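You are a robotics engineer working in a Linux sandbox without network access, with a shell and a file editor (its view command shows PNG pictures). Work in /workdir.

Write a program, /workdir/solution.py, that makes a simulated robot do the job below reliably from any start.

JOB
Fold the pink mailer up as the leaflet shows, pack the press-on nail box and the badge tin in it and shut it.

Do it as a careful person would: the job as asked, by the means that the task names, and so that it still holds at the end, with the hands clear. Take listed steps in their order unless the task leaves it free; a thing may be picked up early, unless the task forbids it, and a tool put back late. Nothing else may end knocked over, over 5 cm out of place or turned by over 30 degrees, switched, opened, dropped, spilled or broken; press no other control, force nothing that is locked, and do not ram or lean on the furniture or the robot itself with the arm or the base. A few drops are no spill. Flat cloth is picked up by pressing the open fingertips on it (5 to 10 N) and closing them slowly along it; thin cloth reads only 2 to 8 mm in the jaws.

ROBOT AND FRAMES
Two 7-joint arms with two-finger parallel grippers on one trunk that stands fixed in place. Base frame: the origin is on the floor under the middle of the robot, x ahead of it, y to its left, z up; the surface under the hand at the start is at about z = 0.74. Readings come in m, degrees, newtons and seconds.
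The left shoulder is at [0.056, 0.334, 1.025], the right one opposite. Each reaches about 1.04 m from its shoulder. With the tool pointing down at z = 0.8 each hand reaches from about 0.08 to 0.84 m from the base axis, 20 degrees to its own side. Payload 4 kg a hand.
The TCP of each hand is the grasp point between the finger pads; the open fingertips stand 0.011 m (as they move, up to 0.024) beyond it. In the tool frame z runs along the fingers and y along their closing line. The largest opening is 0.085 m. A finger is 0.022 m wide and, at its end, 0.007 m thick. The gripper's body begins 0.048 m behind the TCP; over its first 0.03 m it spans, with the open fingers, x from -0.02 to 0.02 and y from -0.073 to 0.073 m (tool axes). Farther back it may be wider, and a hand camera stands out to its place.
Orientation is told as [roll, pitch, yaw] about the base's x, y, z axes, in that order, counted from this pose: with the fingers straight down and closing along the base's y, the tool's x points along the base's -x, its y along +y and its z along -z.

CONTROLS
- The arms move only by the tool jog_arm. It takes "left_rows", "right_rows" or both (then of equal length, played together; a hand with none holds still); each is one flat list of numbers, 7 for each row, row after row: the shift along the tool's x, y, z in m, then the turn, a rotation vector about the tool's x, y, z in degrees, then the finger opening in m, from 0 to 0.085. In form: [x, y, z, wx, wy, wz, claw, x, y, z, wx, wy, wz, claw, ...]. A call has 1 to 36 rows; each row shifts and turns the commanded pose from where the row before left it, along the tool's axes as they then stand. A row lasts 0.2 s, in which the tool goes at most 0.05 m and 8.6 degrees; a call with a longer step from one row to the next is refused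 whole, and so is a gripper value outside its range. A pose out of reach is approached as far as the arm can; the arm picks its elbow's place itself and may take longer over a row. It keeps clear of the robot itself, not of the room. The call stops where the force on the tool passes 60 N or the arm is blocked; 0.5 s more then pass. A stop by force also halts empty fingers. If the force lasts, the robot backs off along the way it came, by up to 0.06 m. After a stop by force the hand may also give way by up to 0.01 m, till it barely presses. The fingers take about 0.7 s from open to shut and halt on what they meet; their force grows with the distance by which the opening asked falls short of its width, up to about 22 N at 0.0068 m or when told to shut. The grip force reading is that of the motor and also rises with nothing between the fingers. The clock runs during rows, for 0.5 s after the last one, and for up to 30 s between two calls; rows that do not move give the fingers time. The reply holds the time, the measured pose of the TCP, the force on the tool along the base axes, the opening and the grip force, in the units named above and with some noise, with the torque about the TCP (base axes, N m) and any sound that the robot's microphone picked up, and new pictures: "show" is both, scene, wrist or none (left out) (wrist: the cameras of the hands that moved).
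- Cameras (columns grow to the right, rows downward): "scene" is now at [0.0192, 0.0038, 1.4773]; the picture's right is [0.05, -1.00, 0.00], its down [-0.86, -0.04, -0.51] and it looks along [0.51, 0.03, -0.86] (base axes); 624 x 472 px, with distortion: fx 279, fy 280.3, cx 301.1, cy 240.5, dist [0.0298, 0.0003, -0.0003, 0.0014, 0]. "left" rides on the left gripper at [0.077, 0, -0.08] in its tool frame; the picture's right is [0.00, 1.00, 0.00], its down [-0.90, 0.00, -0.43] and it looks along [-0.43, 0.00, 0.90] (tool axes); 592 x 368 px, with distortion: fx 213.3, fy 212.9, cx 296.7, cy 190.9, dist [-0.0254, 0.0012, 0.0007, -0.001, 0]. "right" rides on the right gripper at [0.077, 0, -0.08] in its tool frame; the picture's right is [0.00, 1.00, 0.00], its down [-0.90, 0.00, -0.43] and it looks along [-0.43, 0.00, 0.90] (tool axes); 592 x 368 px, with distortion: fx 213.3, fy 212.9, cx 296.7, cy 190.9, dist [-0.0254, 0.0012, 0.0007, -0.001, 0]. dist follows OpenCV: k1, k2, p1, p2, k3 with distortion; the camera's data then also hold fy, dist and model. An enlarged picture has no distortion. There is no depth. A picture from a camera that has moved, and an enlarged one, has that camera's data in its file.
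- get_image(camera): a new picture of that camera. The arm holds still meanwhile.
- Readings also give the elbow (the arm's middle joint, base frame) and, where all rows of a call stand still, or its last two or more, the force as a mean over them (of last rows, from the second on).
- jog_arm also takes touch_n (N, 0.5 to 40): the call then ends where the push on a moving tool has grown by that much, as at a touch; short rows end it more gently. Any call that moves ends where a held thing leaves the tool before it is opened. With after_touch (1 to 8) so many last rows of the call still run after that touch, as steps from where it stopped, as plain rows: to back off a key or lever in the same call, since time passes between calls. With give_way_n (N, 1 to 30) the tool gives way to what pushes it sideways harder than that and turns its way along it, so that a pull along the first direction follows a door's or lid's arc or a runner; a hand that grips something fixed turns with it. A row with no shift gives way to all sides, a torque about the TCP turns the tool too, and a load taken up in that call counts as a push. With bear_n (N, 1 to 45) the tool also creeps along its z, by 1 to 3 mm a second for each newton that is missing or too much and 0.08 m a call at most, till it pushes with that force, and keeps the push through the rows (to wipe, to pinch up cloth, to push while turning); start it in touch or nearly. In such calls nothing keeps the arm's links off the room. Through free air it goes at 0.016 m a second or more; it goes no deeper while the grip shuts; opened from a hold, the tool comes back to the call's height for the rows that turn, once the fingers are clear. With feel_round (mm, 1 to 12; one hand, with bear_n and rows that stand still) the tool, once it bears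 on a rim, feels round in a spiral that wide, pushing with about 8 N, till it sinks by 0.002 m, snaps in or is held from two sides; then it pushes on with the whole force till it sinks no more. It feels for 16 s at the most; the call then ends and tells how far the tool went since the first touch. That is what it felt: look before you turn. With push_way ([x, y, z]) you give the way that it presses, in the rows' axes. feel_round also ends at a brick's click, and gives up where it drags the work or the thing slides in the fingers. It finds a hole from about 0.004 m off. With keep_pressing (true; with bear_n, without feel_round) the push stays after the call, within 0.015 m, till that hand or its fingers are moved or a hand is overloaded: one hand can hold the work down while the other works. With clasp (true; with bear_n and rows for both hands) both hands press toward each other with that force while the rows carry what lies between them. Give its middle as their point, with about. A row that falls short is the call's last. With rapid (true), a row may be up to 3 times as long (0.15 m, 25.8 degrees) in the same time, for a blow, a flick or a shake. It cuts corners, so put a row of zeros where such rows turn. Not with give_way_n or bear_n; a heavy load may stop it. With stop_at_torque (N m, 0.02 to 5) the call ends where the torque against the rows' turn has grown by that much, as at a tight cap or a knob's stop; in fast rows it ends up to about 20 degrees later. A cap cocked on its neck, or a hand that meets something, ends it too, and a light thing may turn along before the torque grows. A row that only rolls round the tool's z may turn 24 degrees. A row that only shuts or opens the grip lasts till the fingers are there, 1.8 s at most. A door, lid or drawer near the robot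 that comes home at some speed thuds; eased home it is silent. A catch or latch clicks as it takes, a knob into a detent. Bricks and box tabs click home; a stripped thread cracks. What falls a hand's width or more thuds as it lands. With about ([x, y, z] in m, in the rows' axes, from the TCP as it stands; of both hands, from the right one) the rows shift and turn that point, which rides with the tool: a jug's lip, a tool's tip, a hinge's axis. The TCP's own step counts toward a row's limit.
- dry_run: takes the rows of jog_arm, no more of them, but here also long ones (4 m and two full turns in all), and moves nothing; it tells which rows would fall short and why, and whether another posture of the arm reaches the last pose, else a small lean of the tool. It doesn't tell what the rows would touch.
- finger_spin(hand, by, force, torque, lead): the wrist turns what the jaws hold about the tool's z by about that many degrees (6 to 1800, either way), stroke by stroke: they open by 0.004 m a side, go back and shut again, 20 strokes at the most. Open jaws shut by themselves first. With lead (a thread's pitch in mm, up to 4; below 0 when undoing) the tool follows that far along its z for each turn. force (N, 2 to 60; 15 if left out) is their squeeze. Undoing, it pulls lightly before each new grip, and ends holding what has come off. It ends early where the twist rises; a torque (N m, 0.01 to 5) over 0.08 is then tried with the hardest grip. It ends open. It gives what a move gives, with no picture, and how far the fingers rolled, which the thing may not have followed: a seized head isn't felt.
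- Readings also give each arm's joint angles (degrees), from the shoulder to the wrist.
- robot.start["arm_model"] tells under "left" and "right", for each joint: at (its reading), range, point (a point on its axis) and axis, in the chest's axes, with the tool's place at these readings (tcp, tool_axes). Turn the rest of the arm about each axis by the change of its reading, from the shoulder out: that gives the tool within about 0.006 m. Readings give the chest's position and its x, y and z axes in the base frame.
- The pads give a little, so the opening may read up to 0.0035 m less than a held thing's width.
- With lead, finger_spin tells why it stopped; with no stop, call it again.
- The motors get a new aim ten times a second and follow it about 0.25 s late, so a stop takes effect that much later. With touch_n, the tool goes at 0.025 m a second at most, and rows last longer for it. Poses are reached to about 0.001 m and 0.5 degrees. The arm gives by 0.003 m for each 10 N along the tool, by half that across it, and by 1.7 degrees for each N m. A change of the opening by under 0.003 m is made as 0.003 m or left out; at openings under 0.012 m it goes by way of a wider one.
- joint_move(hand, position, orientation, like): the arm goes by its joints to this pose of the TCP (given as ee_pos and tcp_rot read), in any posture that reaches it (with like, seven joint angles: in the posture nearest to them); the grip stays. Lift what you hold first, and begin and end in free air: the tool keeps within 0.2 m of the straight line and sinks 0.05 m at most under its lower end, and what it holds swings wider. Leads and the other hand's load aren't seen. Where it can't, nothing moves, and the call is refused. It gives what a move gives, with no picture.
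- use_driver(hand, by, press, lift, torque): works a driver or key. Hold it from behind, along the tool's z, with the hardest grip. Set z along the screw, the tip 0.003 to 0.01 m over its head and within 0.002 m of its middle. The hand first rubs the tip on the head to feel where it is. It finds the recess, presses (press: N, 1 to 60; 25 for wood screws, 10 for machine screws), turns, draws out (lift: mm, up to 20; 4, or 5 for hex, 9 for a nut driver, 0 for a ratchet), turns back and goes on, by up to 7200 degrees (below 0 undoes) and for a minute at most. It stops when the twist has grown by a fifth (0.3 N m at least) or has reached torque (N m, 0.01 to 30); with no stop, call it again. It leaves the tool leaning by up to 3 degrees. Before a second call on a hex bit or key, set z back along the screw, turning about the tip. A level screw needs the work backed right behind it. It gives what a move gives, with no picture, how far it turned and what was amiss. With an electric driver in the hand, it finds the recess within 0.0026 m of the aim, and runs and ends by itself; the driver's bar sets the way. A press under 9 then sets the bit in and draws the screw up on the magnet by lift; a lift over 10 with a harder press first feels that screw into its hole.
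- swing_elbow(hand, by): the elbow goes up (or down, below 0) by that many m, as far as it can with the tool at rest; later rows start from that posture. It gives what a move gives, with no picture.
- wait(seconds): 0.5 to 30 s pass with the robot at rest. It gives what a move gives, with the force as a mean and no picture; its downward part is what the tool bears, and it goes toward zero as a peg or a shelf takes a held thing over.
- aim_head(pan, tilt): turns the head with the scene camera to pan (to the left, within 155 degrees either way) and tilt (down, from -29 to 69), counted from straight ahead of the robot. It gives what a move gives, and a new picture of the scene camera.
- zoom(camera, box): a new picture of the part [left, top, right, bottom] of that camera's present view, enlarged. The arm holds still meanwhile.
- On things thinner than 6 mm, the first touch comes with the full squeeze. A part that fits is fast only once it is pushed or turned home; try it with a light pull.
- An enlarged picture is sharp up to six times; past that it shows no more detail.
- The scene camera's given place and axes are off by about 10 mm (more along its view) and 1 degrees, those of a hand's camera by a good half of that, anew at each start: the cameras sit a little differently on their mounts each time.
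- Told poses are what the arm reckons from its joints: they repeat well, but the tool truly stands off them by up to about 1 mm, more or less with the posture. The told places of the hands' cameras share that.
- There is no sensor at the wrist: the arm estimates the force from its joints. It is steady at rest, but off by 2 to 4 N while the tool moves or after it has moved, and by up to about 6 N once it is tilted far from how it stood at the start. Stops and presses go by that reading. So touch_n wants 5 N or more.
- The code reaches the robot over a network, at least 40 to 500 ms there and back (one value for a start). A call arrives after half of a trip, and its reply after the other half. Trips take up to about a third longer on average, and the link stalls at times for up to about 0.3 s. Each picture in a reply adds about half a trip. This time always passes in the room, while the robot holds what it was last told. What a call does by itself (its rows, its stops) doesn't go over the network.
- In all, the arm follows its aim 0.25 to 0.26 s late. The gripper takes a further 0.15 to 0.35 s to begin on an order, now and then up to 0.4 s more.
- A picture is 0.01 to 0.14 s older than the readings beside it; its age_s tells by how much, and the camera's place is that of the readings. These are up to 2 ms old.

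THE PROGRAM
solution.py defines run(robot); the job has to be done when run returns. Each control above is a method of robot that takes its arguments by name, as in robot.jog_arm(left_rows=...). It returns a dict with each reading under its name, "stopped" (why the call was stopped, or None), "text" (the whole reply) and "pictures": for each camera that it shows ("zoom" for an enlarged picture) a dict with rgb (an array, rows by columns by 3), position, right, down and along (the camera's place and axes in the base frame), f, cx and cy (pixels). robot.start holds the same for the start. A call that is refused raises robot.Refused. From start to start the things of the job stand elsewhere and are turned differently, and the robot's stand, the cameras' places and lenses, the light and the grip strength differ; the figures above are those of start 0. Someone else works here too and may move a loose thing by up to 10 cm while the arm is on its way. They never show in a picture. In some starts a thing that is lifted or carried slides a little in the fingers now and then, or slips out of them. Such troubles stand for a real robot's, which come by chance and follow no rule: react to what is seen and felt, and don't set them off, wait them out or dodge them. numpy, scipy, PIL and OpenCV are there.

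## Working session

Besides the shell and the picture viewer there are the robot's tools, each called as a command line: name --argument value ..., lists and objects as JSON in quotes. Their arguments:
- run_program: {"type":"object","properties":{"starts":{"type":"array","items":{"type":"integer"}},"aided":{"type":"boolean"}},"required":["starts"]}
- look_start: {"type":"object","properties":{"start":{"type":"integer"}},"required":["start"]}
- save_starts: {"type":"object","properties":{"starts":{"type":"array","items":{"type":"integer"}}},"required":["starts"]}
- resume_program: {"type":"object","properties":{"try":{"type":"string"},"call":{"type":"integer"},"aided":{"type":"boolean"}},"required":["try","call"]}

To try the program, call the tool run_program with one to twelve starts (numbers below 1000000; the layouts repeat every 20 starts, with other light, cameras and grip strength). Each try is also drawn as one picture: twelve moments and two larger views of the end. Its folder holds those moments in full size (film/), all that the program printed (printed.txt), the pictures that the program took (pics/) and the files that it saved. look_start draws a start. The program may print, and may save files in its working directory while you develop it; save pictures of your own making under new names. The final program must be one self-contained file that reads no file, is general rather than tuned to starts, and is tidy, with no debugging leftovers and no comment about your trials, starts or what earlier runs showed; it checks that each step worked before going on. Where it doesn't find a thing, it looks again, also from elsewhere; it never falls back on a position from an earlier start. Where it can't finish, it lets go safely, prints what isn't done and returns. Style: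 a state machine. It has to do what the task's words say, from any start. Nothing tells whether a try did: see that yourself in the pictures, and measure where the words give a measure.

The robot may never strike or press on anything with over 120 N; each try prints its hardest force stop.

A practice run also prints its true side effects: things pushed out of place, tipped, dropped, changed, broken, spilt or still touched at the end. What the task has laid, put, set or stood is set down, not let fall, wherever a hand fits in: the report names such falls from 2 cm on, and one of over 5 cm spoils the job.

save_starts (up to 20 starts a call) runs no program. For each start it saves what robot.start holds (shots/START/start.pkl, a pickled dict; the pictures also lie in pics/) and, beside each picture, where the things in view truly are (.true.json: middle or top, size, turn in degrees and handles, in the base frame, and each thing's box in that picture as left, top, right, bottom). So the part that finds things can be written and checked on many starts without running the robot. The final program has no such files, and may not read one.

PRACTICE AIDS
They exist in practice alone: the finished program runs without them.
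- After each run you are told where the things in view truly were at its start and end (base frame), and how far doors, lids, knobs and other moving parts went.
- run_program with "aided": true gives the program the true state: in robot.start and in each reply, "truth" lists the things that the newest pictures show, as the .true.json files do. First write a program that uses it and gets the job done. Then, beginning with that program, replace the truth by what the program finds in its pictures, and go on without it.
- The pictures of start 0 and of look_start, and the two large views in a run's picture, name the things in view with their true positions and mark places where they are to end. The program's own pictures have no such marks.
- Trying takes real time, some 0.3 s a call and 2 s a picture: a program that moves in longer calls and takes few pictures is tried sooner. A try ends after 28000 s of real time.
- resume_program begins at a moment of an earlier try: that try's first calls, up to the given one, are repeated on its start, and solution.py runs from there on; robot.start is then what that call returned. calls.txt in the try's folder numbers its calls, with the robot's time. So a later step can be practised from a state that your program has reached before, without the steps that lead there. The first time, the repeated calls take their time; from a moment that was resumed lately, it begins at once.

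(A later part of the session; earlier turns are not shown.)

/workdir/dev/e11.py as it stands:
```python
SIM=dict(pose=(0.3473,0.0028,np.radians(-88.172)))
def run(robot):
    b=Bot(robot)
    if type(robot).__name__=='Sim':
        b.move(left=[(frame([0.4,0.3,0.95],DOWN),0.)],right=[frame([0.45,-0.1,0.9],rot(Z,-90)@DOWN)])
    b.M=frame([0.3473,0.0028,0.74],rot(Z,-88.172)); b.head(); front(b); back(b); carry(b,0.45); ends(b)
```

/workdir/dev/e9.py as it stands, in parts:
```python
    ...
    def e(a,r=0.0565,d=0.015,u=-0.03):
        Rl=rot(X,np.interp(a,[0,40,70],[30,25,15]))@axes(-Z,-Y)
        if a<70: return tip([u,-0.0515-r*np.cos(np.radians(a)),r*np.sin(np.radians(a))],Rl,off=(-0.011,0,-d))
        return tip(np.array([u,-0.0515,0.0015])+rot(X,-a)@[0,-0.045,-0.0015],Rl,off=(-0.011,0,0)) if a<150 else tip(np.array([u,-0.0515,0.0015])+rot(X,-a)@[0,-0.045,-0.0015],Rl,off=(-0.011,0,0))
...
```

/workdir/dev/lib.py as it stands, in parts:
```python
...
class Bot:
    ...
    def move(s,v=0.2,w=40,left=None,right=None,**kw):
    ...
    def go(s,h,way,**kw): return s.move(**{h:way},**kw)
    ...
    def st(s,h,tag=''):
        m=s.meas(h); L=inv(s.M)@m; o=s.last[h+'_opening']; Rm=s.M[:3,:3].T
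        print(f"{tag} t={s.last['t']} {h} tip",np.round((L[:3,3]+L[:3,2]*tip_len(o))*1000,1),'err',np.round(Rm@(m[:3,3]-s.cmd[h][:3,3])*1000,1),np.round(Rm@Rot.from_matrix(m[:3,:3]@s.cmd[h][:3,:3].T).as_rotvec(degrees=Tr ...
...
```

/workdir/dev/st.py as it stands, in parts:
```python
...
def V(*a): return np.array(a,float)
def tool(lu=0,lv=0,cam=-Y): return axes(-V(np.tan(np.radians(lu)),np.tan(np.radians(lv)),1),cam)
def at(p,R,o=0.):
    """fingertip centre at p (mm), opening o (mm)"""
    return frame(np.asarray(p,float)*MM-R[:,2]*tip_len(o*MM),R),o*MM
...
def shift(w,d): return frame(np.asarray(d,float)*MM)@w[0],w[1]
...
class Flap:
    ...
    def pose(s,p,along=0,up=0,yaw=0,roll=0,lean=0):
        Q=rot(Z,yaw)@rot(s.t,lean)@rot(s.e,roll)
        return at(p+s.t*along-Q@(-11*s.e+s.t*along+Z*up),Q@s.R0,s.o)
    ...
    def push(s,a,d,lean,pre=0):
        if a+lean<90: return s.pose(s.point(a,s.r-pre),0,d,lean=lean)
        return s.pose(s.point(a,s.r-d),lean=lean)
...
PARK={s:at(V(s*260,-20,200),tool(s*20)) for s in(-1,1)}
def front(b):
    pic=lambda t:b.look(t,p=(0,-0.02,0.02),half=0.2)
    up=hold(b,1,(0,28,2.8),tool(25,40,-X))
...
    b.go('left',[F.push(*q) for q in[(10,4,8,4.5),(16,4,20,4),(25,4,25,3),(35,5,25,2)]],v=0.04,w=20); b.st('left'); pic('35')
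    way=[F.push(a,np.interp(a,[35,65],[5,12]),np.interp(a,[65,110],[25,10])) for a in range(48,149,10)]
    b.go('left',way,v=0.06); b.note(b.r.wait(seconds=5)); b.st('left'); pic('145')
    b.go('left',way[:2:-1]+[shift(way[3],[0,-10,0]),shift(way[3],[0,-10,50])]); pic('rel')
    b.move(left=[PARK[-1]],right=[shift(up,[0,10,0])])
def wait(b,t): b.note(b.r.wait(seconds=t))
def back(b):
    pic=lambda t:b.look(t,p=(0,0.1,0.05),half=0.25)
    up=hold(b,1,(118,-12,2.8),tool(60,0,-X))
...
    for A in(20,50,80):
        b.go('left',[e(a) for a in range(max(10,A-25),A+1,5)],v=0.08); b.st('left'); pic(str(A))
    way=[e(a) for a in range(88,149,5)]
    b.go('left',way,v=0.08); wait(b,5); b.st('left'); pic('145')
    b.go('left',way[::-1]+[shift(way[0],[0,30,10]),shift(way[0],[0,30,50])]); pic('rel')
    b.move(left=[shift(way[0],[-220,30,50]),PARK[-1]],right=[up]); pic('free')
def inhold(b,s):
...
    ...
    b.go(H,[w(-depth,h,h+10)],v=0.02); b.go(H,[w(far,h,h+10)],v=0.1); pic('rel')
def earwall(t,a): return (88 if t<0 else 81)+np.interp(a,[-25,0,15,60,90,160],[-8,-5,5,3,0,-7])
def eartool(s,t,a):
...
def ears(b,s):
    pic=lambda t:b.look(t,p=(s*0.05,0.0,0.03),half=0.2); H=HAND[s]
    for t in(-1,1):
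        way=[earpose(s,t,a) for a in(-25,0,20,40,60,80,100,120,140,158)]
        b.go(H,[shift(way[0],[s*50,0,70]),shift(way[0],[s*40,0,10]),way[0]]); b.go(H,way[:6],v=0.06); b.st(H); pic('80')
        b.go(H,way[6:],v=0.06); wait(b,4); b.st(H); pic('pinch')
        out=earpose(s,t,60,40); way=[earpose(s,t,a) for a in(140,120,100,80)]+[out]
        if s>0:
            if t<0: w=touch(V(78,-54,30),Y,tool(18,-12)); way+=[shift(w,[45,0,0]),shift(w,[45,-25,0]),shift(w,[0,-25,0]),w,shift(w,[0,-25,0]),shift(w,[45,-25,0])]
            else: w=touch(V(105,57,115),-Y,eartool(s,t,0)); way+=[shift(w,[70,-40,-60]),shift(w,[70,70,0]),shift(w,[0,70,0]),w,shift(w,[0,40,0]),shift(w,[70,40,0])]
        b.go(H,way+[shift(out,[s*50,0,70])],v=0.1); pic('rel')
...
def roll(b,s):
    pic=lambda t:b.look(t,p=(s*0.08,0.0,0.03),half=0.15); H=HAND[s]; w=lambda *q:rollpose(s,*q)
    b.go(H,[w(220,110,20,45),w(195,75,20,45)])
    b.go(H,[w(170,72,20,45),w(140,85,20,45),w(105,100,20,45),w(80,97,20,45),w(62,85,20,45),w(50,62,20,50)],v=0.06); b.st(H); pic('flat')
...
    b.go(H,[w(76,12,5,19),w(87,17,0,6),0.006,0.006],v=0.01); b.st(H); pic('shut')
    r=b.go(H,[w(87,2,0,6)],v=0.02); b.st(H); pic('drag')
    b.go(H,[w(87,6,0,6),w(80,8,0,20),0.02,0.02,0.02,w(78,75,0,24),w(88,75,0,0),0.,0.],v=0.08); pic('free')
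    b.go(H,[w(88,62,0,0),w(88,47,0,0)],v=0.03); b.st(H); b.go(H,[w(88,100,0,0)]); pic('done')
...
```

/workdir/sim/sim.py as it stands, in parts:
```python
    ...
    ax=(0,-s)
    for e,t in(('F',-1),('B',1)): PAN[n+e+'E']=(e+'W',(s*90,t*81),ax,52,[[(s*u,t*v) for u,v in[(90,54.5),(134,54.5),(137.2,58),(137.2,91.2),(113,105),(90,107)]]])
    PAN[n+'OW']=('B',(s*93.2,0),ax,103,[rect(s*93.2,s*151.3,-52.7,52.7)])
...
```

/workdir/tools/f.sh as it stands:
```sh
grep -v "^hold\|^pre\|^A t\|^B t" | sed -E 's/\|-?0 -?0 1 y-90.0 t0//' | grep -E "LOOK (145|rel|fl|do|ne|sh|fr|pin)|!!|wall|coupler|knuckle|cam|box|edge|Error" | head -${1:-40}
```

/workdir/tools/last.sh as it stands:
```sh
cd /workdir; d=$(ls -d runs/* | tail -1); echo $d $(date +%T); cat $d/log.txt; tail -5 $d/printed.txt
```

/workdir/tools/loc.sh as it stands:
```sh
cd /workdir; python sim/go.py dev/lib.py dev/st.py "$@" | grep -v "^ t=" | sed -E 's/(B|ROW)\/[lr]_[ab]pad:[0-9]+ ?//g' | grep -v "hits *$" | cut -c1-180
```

```bash
. /workdir/tools/last.sh | grep -v "^hold\|^A t\|^B t" | sed -E 's/\|-?[01] -?[01] 1 y-90.0 t0//' | awk '/LOOK rel/{n++} n>=8||!/^ t=|LOOK (80|50|20|pinch|A|93)/' | cut -c1-170
```

```text
runs/025_start8 01:54:44
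pre t=28.6 left tip [   1.2 -119.6   -0.9] err [ 0.6 -3.9  0.5] [-0.3 -0.1 -0.5] F [-1.7 -9.9  4.5] o 0.0464
edge off -2.4
LOOK B 33.4 FW=5 |-1 4 1 y-88.0 t0
LOOK 35 36.8 FW=31 |-1 4 2 y-88.0 t0
LOOK 145 46.2 FW=143 LFE=-17 RFE=-17 |-1 4 1 y-88.0 t0
LOOK rel 50.1 FW=83 LFE=-5 RFE=-5 |-1 4 1 y-88.0 t0
pre t=66.7 left tip [ 11.5 274.3   0.1] err [-2.8  5.7  1.5] [ 0.8  0.1 -0.1] F [-3.4  7.2  1.1] o 0.0564
edge off -0.0
LOOK B 73.0 BW=4 FW=83 L=4 RFE=-5 |-2 -0 2 y-87.0 t0
LOOK 145 96.0 BW=138 FW=83 L=13 LFE=-5 RBE=-5 RFE=-5 TF=3 |-2 -0 2 y-87.0 t0
LOOK rel 100.5 BW=79 FW=83 LFE=-5 RFE=-5 |-2 -0 2 y-87.0 t0
LOOK free 104.3 BW=79 FW=83 RFE=-5 |-1 -0 1 y-87.0 t0
mailer at [  0.4496   0.0002 -89.7645] 5
LOOK rel 140.2 BW=76 FW=78 LFE=90 RFE=-5 
LOOK rel 158.7 BW=70 FW=78 LBE=86 LFE=90 RFE=-5 
LOOK rel 186.7 BW=70 FW=82 LBE=86 LFE=90 RFE=90 
LOOK rel 210.2 BW=79 FW=82 LBE=86 LFE=90 RBE=86 RFE=90 
pre t=216.5 right tip [226.5   0.1  -0.3] err [ 6.5 -0.5  1.1] [-0.1 -0.2 -0.7] F [10.8  1.3  2. ] o 0.0464
edge off 0.5
LOOK B 222.2 BW=79 FW=82 LBE=86 LFE=90 RBE=86 RFE=90 RIW=4 ROW=3 RWT=4 
LOOK rel 236.6 BW=79 FW=82 LBE=86 LFE=90 RBE=86 RFE=90 ROW=50 
pre t=250.9 left tip [-226.8   -0.3   -0. ] err [-6.7  0.3  1.4] [-0.   0.5 -0.3] F [-11.8  -0.5   3.8] o 0.0464
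edge off 0.7
LOOK B 256.4 BW=79 FW=82 LBE=86 LFE=90 LIW=3 LOW=3 LWT=4 RBE=86 RFE=90 ROW=49 
LOOK rel 270.1 BW=79 FW=82 LBE=86 LFE=90 LOW=49 RBE=86 RFE=90 ROW=49 
 t=279.8 left tip [-74.5  -4.2  54.2] err [-1.   0.7  0.7] [ 0.3 -0.1  0.1] F [-2.6  0.   3.5] o 0.0504
LOOK flat 279.8 BW=79 FW=82 LBE=102 LFE=106 LIW=16 LOW=92 LWT=72 RBE=86 RFE=90 ROW=49 
 t=282.6 left tip [-80.5  -4.6  13.4] err [-0.5  0.2  1.6] [ 0.4 -0.3 -0.1] F [ 1.2 -0.6  4.6] o 0.0308
LOOK down 282.6 BW=79 FW=82 LBE=94 LFE=91 LIW=87 LOW=91 LWT=68 RBE=86 RFE=90 ROW=49 
 t=285.7 left tip [-91.3  -4.5  13. ] err [-1.2  0.5 -3.9] [ 0.   0.2 -0. ] F [ 0.3  1.  -9.9] o 0.0092
LOOK shut 285.7 BW=79 FW=82 LBE=90 LFE=90 LIW=115 LOW=90 LWT=65 RBE=86 RFE=90 ROW=49 |-1 0 3 y-90.0 t1
 t=287.9 left tip [-91.7  -3.1  10.7] err [-1.5  1.7  8.7] [0.4 0.4 0. ] F [-7.5 -7.1 16.4] o 0.0092
LOOK drag 287.9 BW=80 FW=82 LBE=90 LFE=90 LIW=117 LOW=90 LWT=62 RBE=86 RFE=90 ROW=49 |-2 1 1 y-90.0 t0
LOOK free 292.0 BW=79 FW=82 LBE=86 LFE=89 LIW=71 LOW=45 LWT=39 RBE=86 RFE=90 ROW=49 |-2 1 1 y-90.0 t0
 t=294.6 left tip [-81.8  -4.1  63.6] err [ 5.8  0.8 16.6] [ 0.3 -0.9 -0.3] F [ 3.  -7.  34.8] o 0.0
LOOK done 296.0 BW=79 FW=82 LBE=86 LFE=90 LIW=66 LOW=41 LWT=38 RBE=86 RFE=90 ROW=49 |-2 1 1 y-90.0 t0
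 t=310.4 right tip [74.  -5.3 55.3] err [ 0.5 -0.2  1.8] [-0.2  0.2 -0.1] F [0.9 2.  3.2] o 0.0504
LOOK flat 310.4 BW=79 FW=82 LBE=86 LFE=90 LIW=76 LOW=34 RBE=102 RFE=104 RIW=13 ROW=92 RWT=73 |-2 0 1 y-90.0 t0
 t=313.2 right tip [79.6 -6.4 13.3] err [-0.4 -1.3  1.5] [-0.3  0.4  0.1] F [-1.  -0.8  1.4] o 0.0312
LOOK down 313.2 BW=79 FW=82 LBE=86 LFE=90 LIW=76 LOW=34 RBE=93 RFE=90 RIW=88 ROW=90 RWT=69 |-2 0 1 y-90.0 t0
 t=316.3 right tip [90.3 -5.1 13.7] err [ 0.4 -0.  -3.2] [-0.2  0.3 -0.3] F [ -1.    2.7 -10.5] o 0.0092
LOOK shut 316.3 BW=80 FW=82 LBE=86 LFE=90 LIW=76 LOW=34 RBE=90 RFE=90 RIW=112 ROW=90 RWT=68 
 t=318.5 right tip [90.3 -5.  13.9] err [ 0.4 -0.  12. ] [ 0.   0.3 -0.3] F [ 4.6 -4.4 21.6] o 0.0092
LOOK drag 318.5 BW=80 FW=82 LBE=86 LFE=90 LIW=76 LOW=34 RBE=90 RFE=90 RIW=114 ROW=90 RWT=65 
LOOK free 322.6 BW=79 FW=82 LBE=86 LFE=90 LIW=76 LOW=34 RBE=86 RFE=89 RIW=69 ROW=43 RWT=40 
 t=325.1 right tip [83.3 -4.4 63.6] err [-4.3  0.5 16.6] [0.2 0.8 0.3] F [-0.2 -5.5 30.2] o 0.0
LOOK done 326.4 BW=79 FW=82 LBE=86 LFE=90 LIW=76 LOW=34 RBE=86 RFE=90 RIW=65 ROW=41 RWT=39 
LOOK done 331.7 LBE=86 LFE=90 LIW=66 LOW=41 LWT=38 RBE=86 RFE=90 RIW=65 ROW=41 RWT=39 
```

```bash
cd /workdir; python - <<'E'
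s=open('dev/st.py').read()
s=s.replace("for a in range(48,149,10)]","for a in range(45,156,10)]")
a=s.index("    b.move(left=[shift(way[0],[-220"); z=s.index("def inhold")
s=s[:a]+'''    F=Flap((0,51.5),Y,58,Y); e=lambda a:F.push(a,12,max(10,120-a))
    w=F.pose(V(0,95,45),lean=42); high=shift(w,[0,30,190]); way=[e(a) for a in range(75,156,10)]
    b.go('left',[at(V(0,140,245),tool(0,20,X),46),high,w]); b.go('left',way,v=0.06); wait(b,5); b.st('left'); pic('145')
    b.go('left',way[::-1]+[w,high]); pic('rel')
    b.move(left=[at(V(-200,120,245),tool(-20,0,X)),PARK[-1]],right=[up]); pic('free')
'''+s[z:]
s=s.replace("b.go('left',way,v=0.08); wait(b,5);","b.go('left',way,v=0.08); wait(b,2);").replace("range(88,149,5)","range(85,146,5)")
s=s.replace("(88 if t<0 else 81)+","86+").replace("in(-25,0,20,40,60,80,100,120,140,158)","in(-38,-10,15,40,60,80,100,120,140,160+t*2)")
s=s.replace("V(78,-54,30)","V(78,-51.5,30)").replace("V(105,57,115)","V(105,47,115)")
s=s.replace("[w(76,12,5,19),w(87,17,0,6),0.006,0.006]","[w(76,13,5,19),w(86,14,0,8),w(90,14,0,0),0.,0.]").replace("[w(87,2,0,6)]","[0.008,0.008,0.008,w(86,3,0,8)]").replace("w(87,6,0,6),","")
open('dev/st.py','w').write(s)
s=open('sim/sim.py').read()
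s=s.replace("(113,105),(90,107)","(118,105.2),(90,107)")
open('sim/sim.py','w').write(s)
E
sh tools/loc.sh dev/e11.py | sh tools/f.sh 50; cat dev/lib.py dev/st.py dev/e11.py > solution.py
```

```text
edge off -0.7
LOOK 145 24.4 FW=146 LFE=-7 RFE=-7 |0 0 1 y-88.2 t0
LOOK rel 27.3 FW=88 |0 0 1 y-88.2 t0
edge off -0.7
LOOK 145 57.5 BW=135 FW=87 L=13 TF=3 |-0 -1 1 y-87.6 t0
LOOK rel 61.0 BW=76 FW=87 L=2 TF=2 |-0 -1 2 y-87.6 t0
   !! None ['IK left fails row 15 [ 26.  56. -17.  34.   0. 115.  20.]']
LOOK 145 75.6 BW=145 FW=87 LBE=-7 RBE=-7 |-0 -1 1 y-87.5 t0
   !! None ['IK left fails row 15 [ 19.  68. -29.  37.   1. 112. -41.]']
LOOK rel 79.7 BW=87 FW=87 |-0 -1 2 y-87.5 t0
   !! None ['IK left fails row 0 [ 17.  59. -29.  43.   1. 112. -35.]']
LOOK free 85.4 BW=87 FW=87 |-0 -1 1 y-87.5 t0
LOOK pinch 108.0 BW=77 FW=81 LFE=155 
LOOK rel 110.5 BW=77 FW=81 LFE=91 
LOOK pinch 122.0 BW=77 FW=81 LBE=155 LFE=91 
     hits LBE/l_bpad:3 LLW/l_bcoupler:3 LBE/l_bback:3
LOOK rel 124.5 BW=77 FW=81 LBE=91 LFE=91 
LOOK pinch 140.7 BW=77 FW=81 LBE=91 LFE=91 RFE=155 
LOOK rel 146.2 BW=77 FW=87 LBE=91 LFE=91 RFE=91 
LOOK pinch 157.7 BW=77 FW=87 LBE=91 LFE=91 RBE=155 RFE=91 
     hits RBE/r_apad:3 RLW/r_acoupler:2 RBE/r_aback:3
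LOOK rel 165.2 BW=86 FW=87 LBE=91 LFE=91 RBE=91 RFE=91 
edge off -0.7
LOOK rel 183.2 BW=86 FW=87 LBE=91 LFE=91 RBE=91 RFE=91 ROW=49 
edge off -0.6
LOOK rel 208.7 BW=86 FW=87 LBE=91 LFE=91 LOW=49 RBE=91 RFE=91 ROW=49 
LOOK flat 216.3 BW=86 FW=87 LBE=91 LFE=91 LIW=12 LOW=91 LWT=77 RBE=91 RFE=91 ROW=49 
LOOK down 218.2 BW=86 FW=87 LBE=90 LFE=90 LIW=46 LOW=90 LWT=108 RBE=91 RFE=91 ROW=49 
LOOK shut 220.1 BW=86 FW=87 LBE=89 LFE=89 LIW=103 LOW=89 LWT=78 RBE=91 RFE=91 ROW=49 
LOOK free 224.7 BW=89 FW=89 LBE=90 LFE=90 LIW=90 LOW=90 LWT=90 RBE=91 RFE=91 ROW=49 
LOOK done 227.3 BW=89 FW=89 LBE=90 LFE=90 LIW=90 LOW=90 LWT=90 RBE=91 RFE=91 ROW=49 
LOOK flat 238.6 BW=89 FW=89 LBE=90 LFE=90 LIW=90 LOW=90 LWT=90 RBE=91 RFE=91 RIW=12 ROW=91 RWT=77 
LOOK down 240.5 BW=89 FW=89 LBE=90 LFE=90 LIW=90 LOW=90 LWT=90 RBE=90 RFE=90 RIW=45 ROW=90 RWT=110 
LOOK shut 242.4 BW=89 FW=89 LBE=90 LFE=90 LIW=90 LOW=90 LWT=90 RBE=89 RFE=89 RIW=103 ROW=89 RWT=78 
LOOK free 247.0 BW=89 FW=89 LBE=90 LFE=90 LIW=90 LOW=90 LWT=90 RBE=90 RFE=90 RIW=90 ROW=90 RWT=90 
LOOK done 249.6 BW=89 FW=89 LBE=90 LFE=90 LIW=90 LOW=90 LWT=90 RBE=90 RFE=90 RIW=90 ROW=90 RWT=90 
LOOK done 252.8 BW=89 FW=89 LBE=90 LFE=90 LIW=90 LOW=90 LWT=90 RBE=90 RFE=90 RIW=90 ROW=90 RWT=90 
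wall 22 robot 253 clicks {'L', 'R'}
```

```bash
cd /workdir; ls; ls dev sim tools runs; wc -l dev/*.py sim/*.py; cat dev/lib.py
```

```text
dev
pics
runs
shots
sim
solution.py
start0
tools
dev:
e1.py
e10.py
e11.py
e12.py
e13.py
e2.py
e3.py
e4.py
e5.py
e6.py
e7.py
e8.py
e9.py
lib.py
st.py

runs:
002_start0
003_start15
004_start8
005_start8
006_start8
007_start8
008_start8
009_start8
010_start8
011_start8
012_start8
013_start8
014_start8
015_start8
016_start8
017_start8
018_start8
019_start8
020_start8
021_start8
022_start8
023_start8
024_start8
025_start8

sim:
clr.py
frames.pkl
go.py
kin.py
sim.py

tools:
f.sh
geom0.py
grip.py
last.sh
loc.sh
maps.py
marks.json
mont.py
rect.py
true_poses.json
   29 dev/e1.py
    3 dev/e10.py
    6 dev/e11.py
    3 dev/e12.py
   13 dev/e13.py
   11 dev/e2.py
   17 dev/e3.py
   20 dev/e4.py
   25 dev/e5.py
   31 dev/e6.py
   28 dev/e7.py
   31 dev/e8.py
   27 dev/e9.py
  109 dev/lib.py
  119 dev/st.py
   38 sim/clr.py
    9 sim/go.py
   30 sim/kin.py
  182 sim/sim.py
  731 total
import numpy as np, cv2, pickle
from scipy.spatial.transform import Rotation as Rot
from scipy.optimize import least_squares
import builtins
def print(*a):
    with open('log.txt','a') as f: builtins.print(*a,file=f)
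np.set_printoptions(precision=4,suppress=True,linewidth=200)
DOWN=np.diag([-1.,1.,-1.])
def unit(v): v=np.asarray(v,float); return v/np.linalg.norm(v)
def rot(axis,deg): return Rot.from_rotvec(unit(axis)*np.radians(deg)).as_matrix()
def frame(p=(0,0,0),R=np.eye(3)):
    T=np.eye(4); T[:3,:3]=R; T[:3,3]=p; return T
def axes(z,x):
    z=unit(z); x=np.asarray(x,float); x=unit(x-z*(x@z)); return np.column_stack([x,np.cross(z,x),z])
def tip_len(o): return 0.011+np.sqrt(0.0575**2-(0.037-(0.085-o)/2)**2)-0.044
def rpy(R): return Rot.from_matrix(R@DOWN).as_euler('xyz',degrees=True)
X,Y,Z=np.eye(3)
inv=np.linalg.inv
class Bot:
    def __init__(s,robot):
        s.r=robot; s.last=robot.start; s.M=np.eye(4)
        s.cmd={h:s.meas(h) for h in('left','right')}
        s.o={h:float(np.clip(robot.start[h+'_opening'],0,0.085)) for h in s.cmd}
        for h in s.o:
            if s.o[h]<0.004: s.o[h]=0
        s.T={}; s.note(robot.start)
    def note(s,r):
        if 'left_ee_pos' in r:
            s.last=r
            with open('joints.txt','a') as f: builtins.print(r['t'],*r['left_joint angles'],*r['right_joint angles'],file=f)
        for t in r.get('truth') or []: s.T[t['name'].replace('pink mailer ','')]=dict(t,t=s.last['t'])
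        return r
    def meas(s,h): return frame(s.last[h+'_ee_pos'],Rot.from_euler('xyz',s.last[h+'_tcp_rot'],degrees=True).as_matrix()@DOWN)
    def rows(s,h,way,v=0.2,w=40):
        T=s.cmd[h]; o=s.o[h]; out=[]
        for W in way:
            if np.isscalar(W):
                o=W; out.append(([0]*6+[o],T,o)); continue
            o2=o
            if isinstance(W,tuple): W,o2=W
            W=s.M@W
            dp=W[:3,3]-T[:3,3]; rv=Rot.from_matrix(T[:3,:3].T@W[:3,:3]).as_rotvec(degrees=True)
            n=int(max(1,np.ceil(np.linalg.norm(dp)/(v*0.2)-1e-6),np.ceil(np.linalg.norm(rv)/(w*0.2)-1e-6)))
            for i in range(n):
                oo=o+(o2-o)*(i+1)/n
                row=[*(T[:3,:3].T@dp/n),*(rv/n),oo]
                T=frame(T[:3,3]+dp/n,T[:3,:3]@Rot.from_rotvec(rv/n,degrees=True).as_matrix())
                out.append((row,T,oo))
            o=o2
        return out
    def move(s,v=0.2,w=40,left=None,right=None,**kw):
        import re
        P={h:s.rows(h,way,v,w) for h,way in(('left',left),('right',right)) if way is not None}
        n=max(map(len,P.values()))
        for h in P: P[h]+=[([0]*6+[P[h][-1][2]],*P[h][-1][1:])]*(n-len(P[h]))
        for i in range(0,n,36):
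            r=s.note(s.r.jog_arm(**{h+'_rows':[float(x) for q in P[h][i:i+36] for x in q[0]] for h in P},**kw))
            for h in P: _,s.cmd[h],s.o[h]=P[h][i:i+36][-1]
            extra=[l for l in r['text'].split('\n') if not l.startswith(('t:','left_','right_','chest','head','left joints','right joints','stopped'))]
            extra=[l for l in extra if not l.startswith('stops so')]
            if r['stopped'] or extra: print('   !!',r['stopped'],extra)
            if r['stopped'] or 'out of reach' in r['text']:
                old=dict(s.cmd)
                for h in(s.cmd if r['stopped'] else P): s.cmd[h]=s.meas(h)
                if r['stopped'] and 'left the tool' in r['stopped']:
                    for h in set(s.cmd)-set(P): s.go(h,[inv(s.M)@old[h]],v=0.05); s.st(h,'rehold')
                    k=i+int(re.search(r'row (\d+)',r['stopped'])[1])-1
                    return s.move(v,w,**{h:[(inv(s.M)@q[1],q[2]) for q in P[h][k:]] for h in P},**kw)
                break
        return r
    def go(s,h,way,**kw): return s.move(**{h:way},**kw)
    def jm(s,h,W,like=None):
        W=s.M@W
        kw={'like':[float(a) for a in like]} if like is not None else {}
        s.note(s.r.joint_move(hand=h,position=W[:3,3].tolist(),orientation=rpy(W[:3,:3]).tolist(),**kw)); s.cmd[h]=s.meas(h)
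    def here(s,h): return inv(s.M)@s.cmd[h]
    def st(s,h,tag=''):
        m=s.meas(h); L=inv(s.M)@m; o=s.last[h+'_opening']; Rm=s.M[:3,:3].T
        print(f"{tag} t={s.last['t']} {h} tip",np.round((L[:3,3]+L[:3,2]*tip_len(o))*1000,1),'err',np.round(Rm@(m[:3,3]-s.cmd[h][:3,3])*1000,1),np.round(Rm@Rot.from_matrix(m[:3,:3]@s.cmd[h][:3,:3].T).as_rotvec(degrees=True),1),'F',np.round(Rm@s.last[h+'_contact_force'],1),'o',o)
    def zoom_at(s,p=(0,0.03,0.03),half=0.25,cam='scene'):
        c=s.cam; P=(s.M@[*p,1])[:3]-c['position']; d=P@c['along']
        u=c['cx']+c['f']*(P@c['right'])/d; v=c['cy']+c['f']*(P@c['down'])/d; a=c['f']*half/d
        return s.note(s.r.zoom(camera=cam,box=[int(u-a),int(v-a*.75),int(u+a),int(v+a*.75)]))
    def head(s):
        p=s.M[:3,3]; r=s.note(s.r.aim_head(pan=float(np.degrees(np.arctan2(p[1],p[0]))),tilt=float(np.degrees(np.arctan2(1.477-p[2],np.hypot(p[0],p[1])))))); s.cam=r['pictures']['scene']
    def look(s,tag='',**kw):
        r=s.zoom_at(**kw); s.show(r,tag)
    def show(s,r,tag=''):
        ab=lambda n:''.join(w[0] for w in n.replace('pink mailer ','').split()).upper()
        tr=r.get('truth') or []
        m=[t for t in tr if t['name']=='pink mailer']
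        print('LOOK',tag,s.last['t'],' '.join(sorted(f"{ab(t['name'])}={t['now']:.0f}" for t in tr if abs(t.get('now',0))>1.5)),*['|%.0f %.0f %.0f y%.1f t%.0f'%(*(inv(s.M)@[*t['centre'],1])[:3]*1000,t['yaw'],t['tilt']) for t in m])
        if type(s.r).__name__=='Sim': s.r.snap(tag); print('     hits',s.r.say())
def tip(p,R,o=0.,off=(0,0,0)):
    return frame(np.asarray(p,float)-R@(np.array([0,0,tip_len(o)])+off),R)
POSES= [[0.47366, 0.16138, -1.46145], [0.38953, -0.05818, -1.38321], [0.44496, -0.06879, -1.75786], [0.54366, 0.03646, 1.85815], [0.39904, 0.09442, -1.22012], [0.5105, 0.09114, -0.88785], [0.48295, -0.01328, -1.72497], [0.47351, 0.15977, -1.64499], [0.43042, 0.04389, -1.38677], [0.48027, 0.10489, 0.6057], [0.42998, 0.0208, -1.73096], [0.5346, -0.08961, -2.22926], [0.61038, 0.08403, 1.84783], [0.4509, -0.10596, -1.50722], [0.41539, -0.12026, -1.36386], [0.47519, 0.03215, -1.39182], [0.65477, 0.04363, 1.89343], [0.4926, -0.02657, -1.03806], [0.38556, 0.05298, -0.88804], [0.48867, -0.0802, -1.40579]]
def true_frame(k): p=POSES[k]; return frame([p[0],p[1],0.74],rot(Z,np.degrees(p[2])))

MARKS={' c': [0.0, 2e-05], 'left inner wall c': [-0.18628, 3e-05], 'left inner wall p': [-0.1581, -0.0], 'left inner wall h': [-0.20717, -6e-05], 'left wall top c': [-0.15479, 1e-05], 'left wall top p': [-0.15131, -0.00011], 'left back ear c': [-0.11242, 0.07912], 'left back ear p': [-0.08987, 0.08116], 'left back ear h': [-0.12942, 0.07528], 'left outer wall c': [-0.12252, -8e-05], 'left outer wall p': [-0.09323, -3e-05], 'left lid wing c': [-0.10313, 0.15979], 'left lid wing p': [-0.08197, 0.15779], 'left lid wing h': [-0.12296, 0.16993], 'left front ear c': [-0.11242, -0.07912], 'left front ear p': [-0.08987, -0.08135], 'left front ear h': [-0.12937, -0.07529], 'right front ear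 c': [0.11242, -0.07912], 'right front ear p': [0.08987, -0.08135], 'right front ear h': [0.12937, -0.07529], 'back wall c': [0.0, 0.08071], 'back wall p': [0.0, 0.05142], 'right inner wall c': [0.18628, 3e-05], 'right inner wall p': [0.1581, -0.0], 'right inner wall h': [0.20717, -6e-05], 'right wall top c': [0.15479, 1e-05], 'right wall top p': [0.15131, -0.00011], 'right outer wall c': [0.12252, -8e-05], 'right outer wall p': [0.09323, -3e-05], 'lid c': [0.0, 0.1594], 'lid p': [0.0, 0.10952], 'right back ear c': [0.11242, 0.07912], 'right back ear p': [0.08987, 0.08116], 'right back ear h': [0.12942, 0.07528], 'right lid wing c': [0.10313, 0.15979], 'right lid wing p': [0.08197, 0.15779], 'right lid wing h': [0.12296, 0.16993], 'front wall c': [0.0, -0.08043], 'front wall p': [0.0, -0.05155], 'tuck flap c': [0.0, 0.2347], 'tuck flap p': [0.0, 0.20942], 'tuck flap h': [0.0, 0.25188]}
def relocate(b,r,flat=False):
    P={}
    for t in r['truth']:
        n=t['name'][12:]
        if t['name']=='pink mailer': P[' c']=t['centre']
        elif 'pivot' in t and (flat or n in('front wall','back wall','left outer wall','right outer wall')): P[n+' p']=t['pivot']
    if len(P)<3: print('relocate: too few',list(P)); return
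    f=lambda p:np.concatenate([rot(Z,p[2])[:2,:2]@MARKS[k]+p[:2]-v[:2] for k,v in P.items()])
    p=least_squares(f,[*b.M[:2,3],np.degrees(np.arctan2(b.M[1,0],b.M[0,0]))]).x
    b.M=frame([p[0],p[1],0.74],rot(Z,p[2])); print('mailer at',p,len(P))
```

```bash
cd /workdir; cat dev/st.py; cat dev/e11.py; cat dev/e12.py
```

```text
MM=1e-3
HAND={-1:'left',1:'right'}
def V(*a): return np.array(a,float)
def tool(lu=0,lv=0,cam=-Y): return axes(-V(np.tan(np.radians(lu)),np.tan(np.radians(lv)),1),cam)
def at(p,R,o=0.):
    """fingertip centre at p (mm), opening o (mm)"""
    return frame(np.asarray(p,float)*MM-R[:,2]*tip_len(o*MM),R),o*MM
def reach(R,n,o=0.): return 11*abs(R[:,0]@n)+(7+o/2)*abs(R[:,1]@n)
def touch(p,n,R,o=0.): return at(p-n*reach(R,n,o),R,o)
def shift(w,d): return frame(np.asarray(d,float)*MM)@w[0],w[1]
def hold(b,s,p,R,o=0.,depth=17,via=()):
    w=touch(V(*p),-Z,R,o)
    b.go(HAND[s],[*via,shift(w,[0,0,70]),shift(w,[0,0,6])]); b.go(HAND[s],[shift(w,[0,0,-depth])],v=0.04); b.st(HAND[s],'hold')
    return shift(w,[0,0,70])
class Flap:
    def __init__(s,hinge,e,r,cam,o=46):
        s.c=V(*hinge,1.4); s.e=e; s.t=np.cross(Z,e); s.r=r; s.R0=axes(-Z,cam); s.o=o
    def pose(s,p,along=0,up=0,yaw=0,roll=0,lean=0):
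        Q=rot(Z,yaw)@rot(s.t,lean)@rot(s.e,roll)
        return at(p+s.t*along-Q@(-11*s.e+s.t*along+Z*up),Q@s.R0,s.o)
    def point(s,a,r): return s.c+rot(s.t,-a)@(s.e*r-1.4*Z)
    def prise(s,pre,h):
        D=s.o/2+7; roll=np.degrees(np.arcsin(h/2/D)); E=s.point(0,s.r-pre)
        return [s.pose(E,D,yaw=3),s.pose(E+Z*(h+.5),D,yaw=3,roll=roll),s.pose(E+Z*(h+.5),-D,h,yaw=-3,roll=roll),s.pose(E+Z*(h+1.5),-D,h,yaw=-3),s.pose(E+Z*(h+2),0,h)]
    def push(s,a,d,lean,pre=0):
        if a+lean<90: return s.pose(s.point(a,s.r-pre),0,d,lean=lean)
        return s.pose(s.point(a,s.r-d),lean=lean)
def lift(b,s,F,pre,h,via=(),pic=None):
    H=HAND[s]; w=F.prise(pre,h); w[0]=shift(w[0],-1.5*Z); out=shift(w[0],F.e*(pre+10))
    b.go(H,[*via,shift(out,[0,0,70]),shift(out,[0,0,6])]); b.go(H,[out,shift(w[0],-F.e*2)],v=0.02); b.st(H,'pre')
    off=((inv(b.M)@b.meas(H))[:3,3]-w[0][0][:3,3])@F.e/MM-pre; F.c=F.c+F.e*off; w=F.prise(pre,h); print('edge off',round(off,1)); b.go(H,[shift(w[0],-1.5*Z)])
    b.go(H,w[1:2],v=0.02,w=15); b.st(H,'A'); pic('A')
    b.go(H,w[2:],v=0.02,w=15); b.st(H,'B'); pic('B')
PARK={s:at(V(s*260,-20,200),tool(s*20)) for s in(-1,1)}
def front(b):
    pic=lambda t:b.look(t,p=(0,-0.02,0.02),half=0.2)
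    up=hold(b,1,(0,28,2.8),tool(25,40,-X))
    F=Flap((0,-51.5),-Y,57.8,-Y); lift(b,-1,F,4.3,4,pic=pic)
    b.go('left',[F.push(*q) for q in[(10,4,8,4.5),(16,4,20,4),(25,4,25,3),(35,5,25,2)]],v=0.04,w=20); b.st('left'); pic('35')
    way=[F.push(a,np.interp(a,[35,65],[5,12]),np.interp(a,[65,110],[25,10])) for a in range(45,156,10)]
    b.go('left',way,v=0.06); b.note(b.r.wait(seconds=5)); b.st('left'); pic('145')
    b.go('left',way[:2:-1]+[shift(way[3],[0,-10,0]),shift(way[3],[0,-10,50])]); pic('rel')
    b.move(left=[PARK[-1]],right=[shift(up,[0,10,0])])
def wait(b,t): b.note(b.r.wait(seconds=t))
def back(b):
    pic=lambda t:b.look(t,p=(0,0.1,0.05),half=0.25)
    up=hold(b,1,(118,-12,2.8),tool(60,0,-X))
    F=Flap((15,51.5),Y,209.8,-Y,o=56); lift(b,-1,F,3.7,20,pic=pic)
    e=lambda a:F.push(a,np.interp(a,[8,30,75,85,100,150],[20,15,12,16,20,22]),0,np.interp(a,[8,20],[2.5,1]))
    for A in(20,50,80):
        b.go('left',[e(a) for a in range(max(10,A-25),A+1,5)],v=0.08); b.st('left'); pic(str(A))
    way=[e(a) for a in range(85,146,5)]
    b.go('left',way,v=0.08); wait(b,2); b.st('left'); pic('145')
    b.go('left',way[::-1]+[shift(way[0],[0,30,10]),shift(way[0],[0,30,50])]); pic('rel')
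    F=Flap((0,51.5),Y,58,Y); e=lambda a:F.push(a,12,max(10,120-a))
    w=F.pose(V(0,95,45),lean=42); high=shift(w,[0,30,190]); way=[e(a) for a in range(75,156,10)]
    b.go('left',[at(V(0,140,245),tool(0,20,X),46),high,w]); b.go('left',way,v=0.06); wait(b,5); b.st('left'); pic('145')
    b.go('left',way[::-1]+[w,high]); pic('rel')
    b.move(left=[at(V(-200,120,245),tool(-20,0,X)),PARK[-1]],right=[up]); pic('free')
def inhold(b,s):
    return hold(b,s,(s*24,6,2.8),tool(s*10,-11),via=[at(V(s*160,-20,130),tool(s*14,-11)),at(V(s*50,0,110),tool(s*14,-11))])
def crimp(b,s,P,e,n,R,depth,gap,dwell,pic,r=22,h=22,clear=32,span=60,far=65):
    H=HAND[s]; w=lambda a,c,o=span:at(P+e*a+n*(c-o/2),R,o)
    b.go(H,[w(far,-clear),w(r,-clear)]); b.go(H,[w(r,h),w(-depth,h)],v=0.06); b.st(H); pic('in')
    b.go(H,[w(-depth,gap-1.4,gap)],v=0.02); wait(b,dwell); b.st(H); pic('pinch')
    b.go(H,[w(-depth,h,h+10)],v=0.02); b.go(H,[w(far,h,h+10)],v=0.1); pic('rel')
def earwall(t,a): return 86+np.interp(a,[-25,0,15,60,90,160],[-8,-5,5,3,0,-7])
def eartool(s,t,a):
    if t<0: return tool(s*18,np.interp(a,[30,130],[-12,4]))
    return tool(s*45,np.interp(a,[30,130],[0,-12]),rot(Z,-s*60)@-Y)
def earpose(s,t,a,r=37):
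    G=rot(X,t*(earwall(t,a)-90))@rot(Z,-s*t*a); n=G@(-t*Y)
    return touch(V(s*90,t*51.5,1.4)+G@V(s*r,0,0)*[1,1,0]+Z*(10 if t<0 else 14)-1.4*n,n,eartool(s,t,a))
def ears(b,s):
    pic=lambda t:b.look(t,p=(s*0.05,0.0,0.03),half=0.2); H=HAND[s]
    for t in(-1,1):
        way=[earpose(s,t,a) for a in(-38,-10,15,40,60,80,100,120,140,160+t*2)]
        b.go(H,[shift(way[0],[s*50,0,70]),shift(way[0],[s*40,0,10]),way[0]]); b.go(H,way[:6],v=0.06); b.st(H); pic('80')
        b.go(H,way[6:],v=0.06); wait(b,4); b.st(H); pic('pinch')
        out=earpose(s,t,60,40); way=[earpose(s,t,a) for a in(140,120,100,80)]+[out]
        if s>0:
            if t<0: w=touch(V(78,-51.5,30),Y,tool(18,-12)); way+=[shift(w,[45,0,0]),shift(w,[45,-25,0]),shift(w,[0,-25,0]),w,shift(w,[0,-25,0]),shift(w,[45,-25,0])]
            else: w=touch(V(105,47,115),-Y,eartool(s,t,0)); way+=[shift(w,[70,-40,-60]),shift(w,[70,70,0]),shift(w,[0,70,0]),w,shift(w,[0,40,0]),shift(w,[70,40,0])]
        b.go(H,way+[shift(out,[s*50,0,70])],v=0.1); pic('rel')
def side(b,s):
    pic=lambda t:b.look(t,p=(s*0.08,0.0,0.03),half=0.2); H=HAND[s]
    F=Flap((s*93.2,0),s*X,120.1,-s*X,o=46); lift(b,s,F,4,12,pic=pic)
    e=lambda a,d,lean,pre=0:shift(F.push(a,d,lean,pre),[0,0,0])
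    b.go(H,[e(*q) for q in[(12,12,15,2.5),(18,12,30,2),(25,12,40,1),(40,15,45,0),(50,18,45,0)]],v=0.05,w=25); b.st(H); pic('50')
    way=[e(*q) for q in[(60,30,45),(70,70,45),(80,78,45),(93,78,45)]]
    b.go(H,way,v=0.06); wait(b,3); b.st(H); pic('93')
    b.go(H,[e(70,78,45),e(45,78,55),shift(e(45,78,55),[s*60,0,0])],v=0.1); pic('rel')
def rollpose(s,u,z,lean,o):
    """inner finger's inner tip edge at (u,z)"""
    R=tool(s*lean,-8,-Y); return at(V(s*u,-5,z)+R[:,1]*np.sign(R[0,1])*s*o/2,R,o)
def roll(b,s):
    pic=lambda t:b.look(t,p=(s*0.08,0.0,0.03),half=0.15); H=HAND[s]; w=lambda *q:rollpose(s,*q)
    b.go(H,[w(220,110,20,45),w(195,75,20,45)])
    b.go(H,[w(170,72,20,45),w(140,85,20,45),w(105,100,20,45),w(80,97,20,45),w(62,85,20,45),w(50,62,20,50)],v=0.06); b.st(H); pic('flat')
    b.go(H,[w(48,38,20,51),w(56,24,17,41),w(65,15,12,31)],v=0.04); b.st(H); pic('down')
    b.go(H,[w(76,13,5,19),w(86,14,0,8),w(90,14,0,0),0.,0.],v=0.01); b.st(H); pic('shut')
    r=b.go(H,[0.008,0.008,0.008,w(86,3,0,8)],v=0.02); b.st(H); pic('drag')
    b.go(H,[w(80,8,0,20),0.02,0.02,0.02,w(78,75,0,24),w(88,75,0,0),0.,0.],v=0.08); pic('free')
    b.go(H,[w(88,62,0,0),w(88,47,0,0)],v=0.03); b.st(H); b.go(H,[w(88,100,0,0)]); pic('done')
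def leave(b,s,up): b.move(**{HAND[s]:[PARK[s]],HAND[-s]:[up,shift(up,[-s*100,0,40])]})
def carry(b,x):
    w=lambda z,o:at(V(30,-51.5-z*0.14,z),tool(0,-8,-X),o)
    b.go('right',[w(110,30),w(75,30),w(25,30),0.]); b.st('right')
    b.M=frame([x,0,0.74],rot(Z,-90)); b.go('right',[w(25,0)],v=0.08); b.go('right',[w(25,30),0.03,w(110,30)]); b.head(); relocate(b,b.zoom_at())
def ends(b):
    up=inhold(b,1); ears(b,-1); leave(b,-1,up)
    up=inhold(b,-1); ears(b,1); side(b,1); leave(b,1,up)
    up=inhold(b,1); side(b,-1); roll(b,-1)
    leave(b,-1,up); up=inhold(b,-1); roll(b,1); leave(b,1,up); b.go('left',[PARK[-1]]); b.look('done',half=0.2)
def begin(robot,k):
    b=Bot(robot); b.M=true_frame(k)
    if type(robot).__name__=='Sim': b.M=robot.start['M']@frame([0,0,-0.0014])
    b.move(left=[PARK[-1]],right=[at(V(260,0,200),tool(30,0,Y-X))]); b.head()
    return b
SIM=dict(pose=(0.3473,0.0028,np.radians(-88.172)))
def run(robot):
    b=Bot(robot)
    if type(robot).__name__=='Sim':
        b.move(left=[(frame([0.4,0.3,0.95],DOWN),0.)],right=[frame([0.45,-0.1,0.9],rot(Z,-90)@DOWN)])
    b.M=frame([0.3473,0.0028,0.74],rot(Z,-88.172)); b.head(); front(b); back(b); carry(b,0.45); ends(b)
SIM=dict(pose=(0.45,0.0,np.radians(-90)),folds=dict(FW=82,BW=82))
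def run(robot):
    b=begin(robot,8); ends(b)
```

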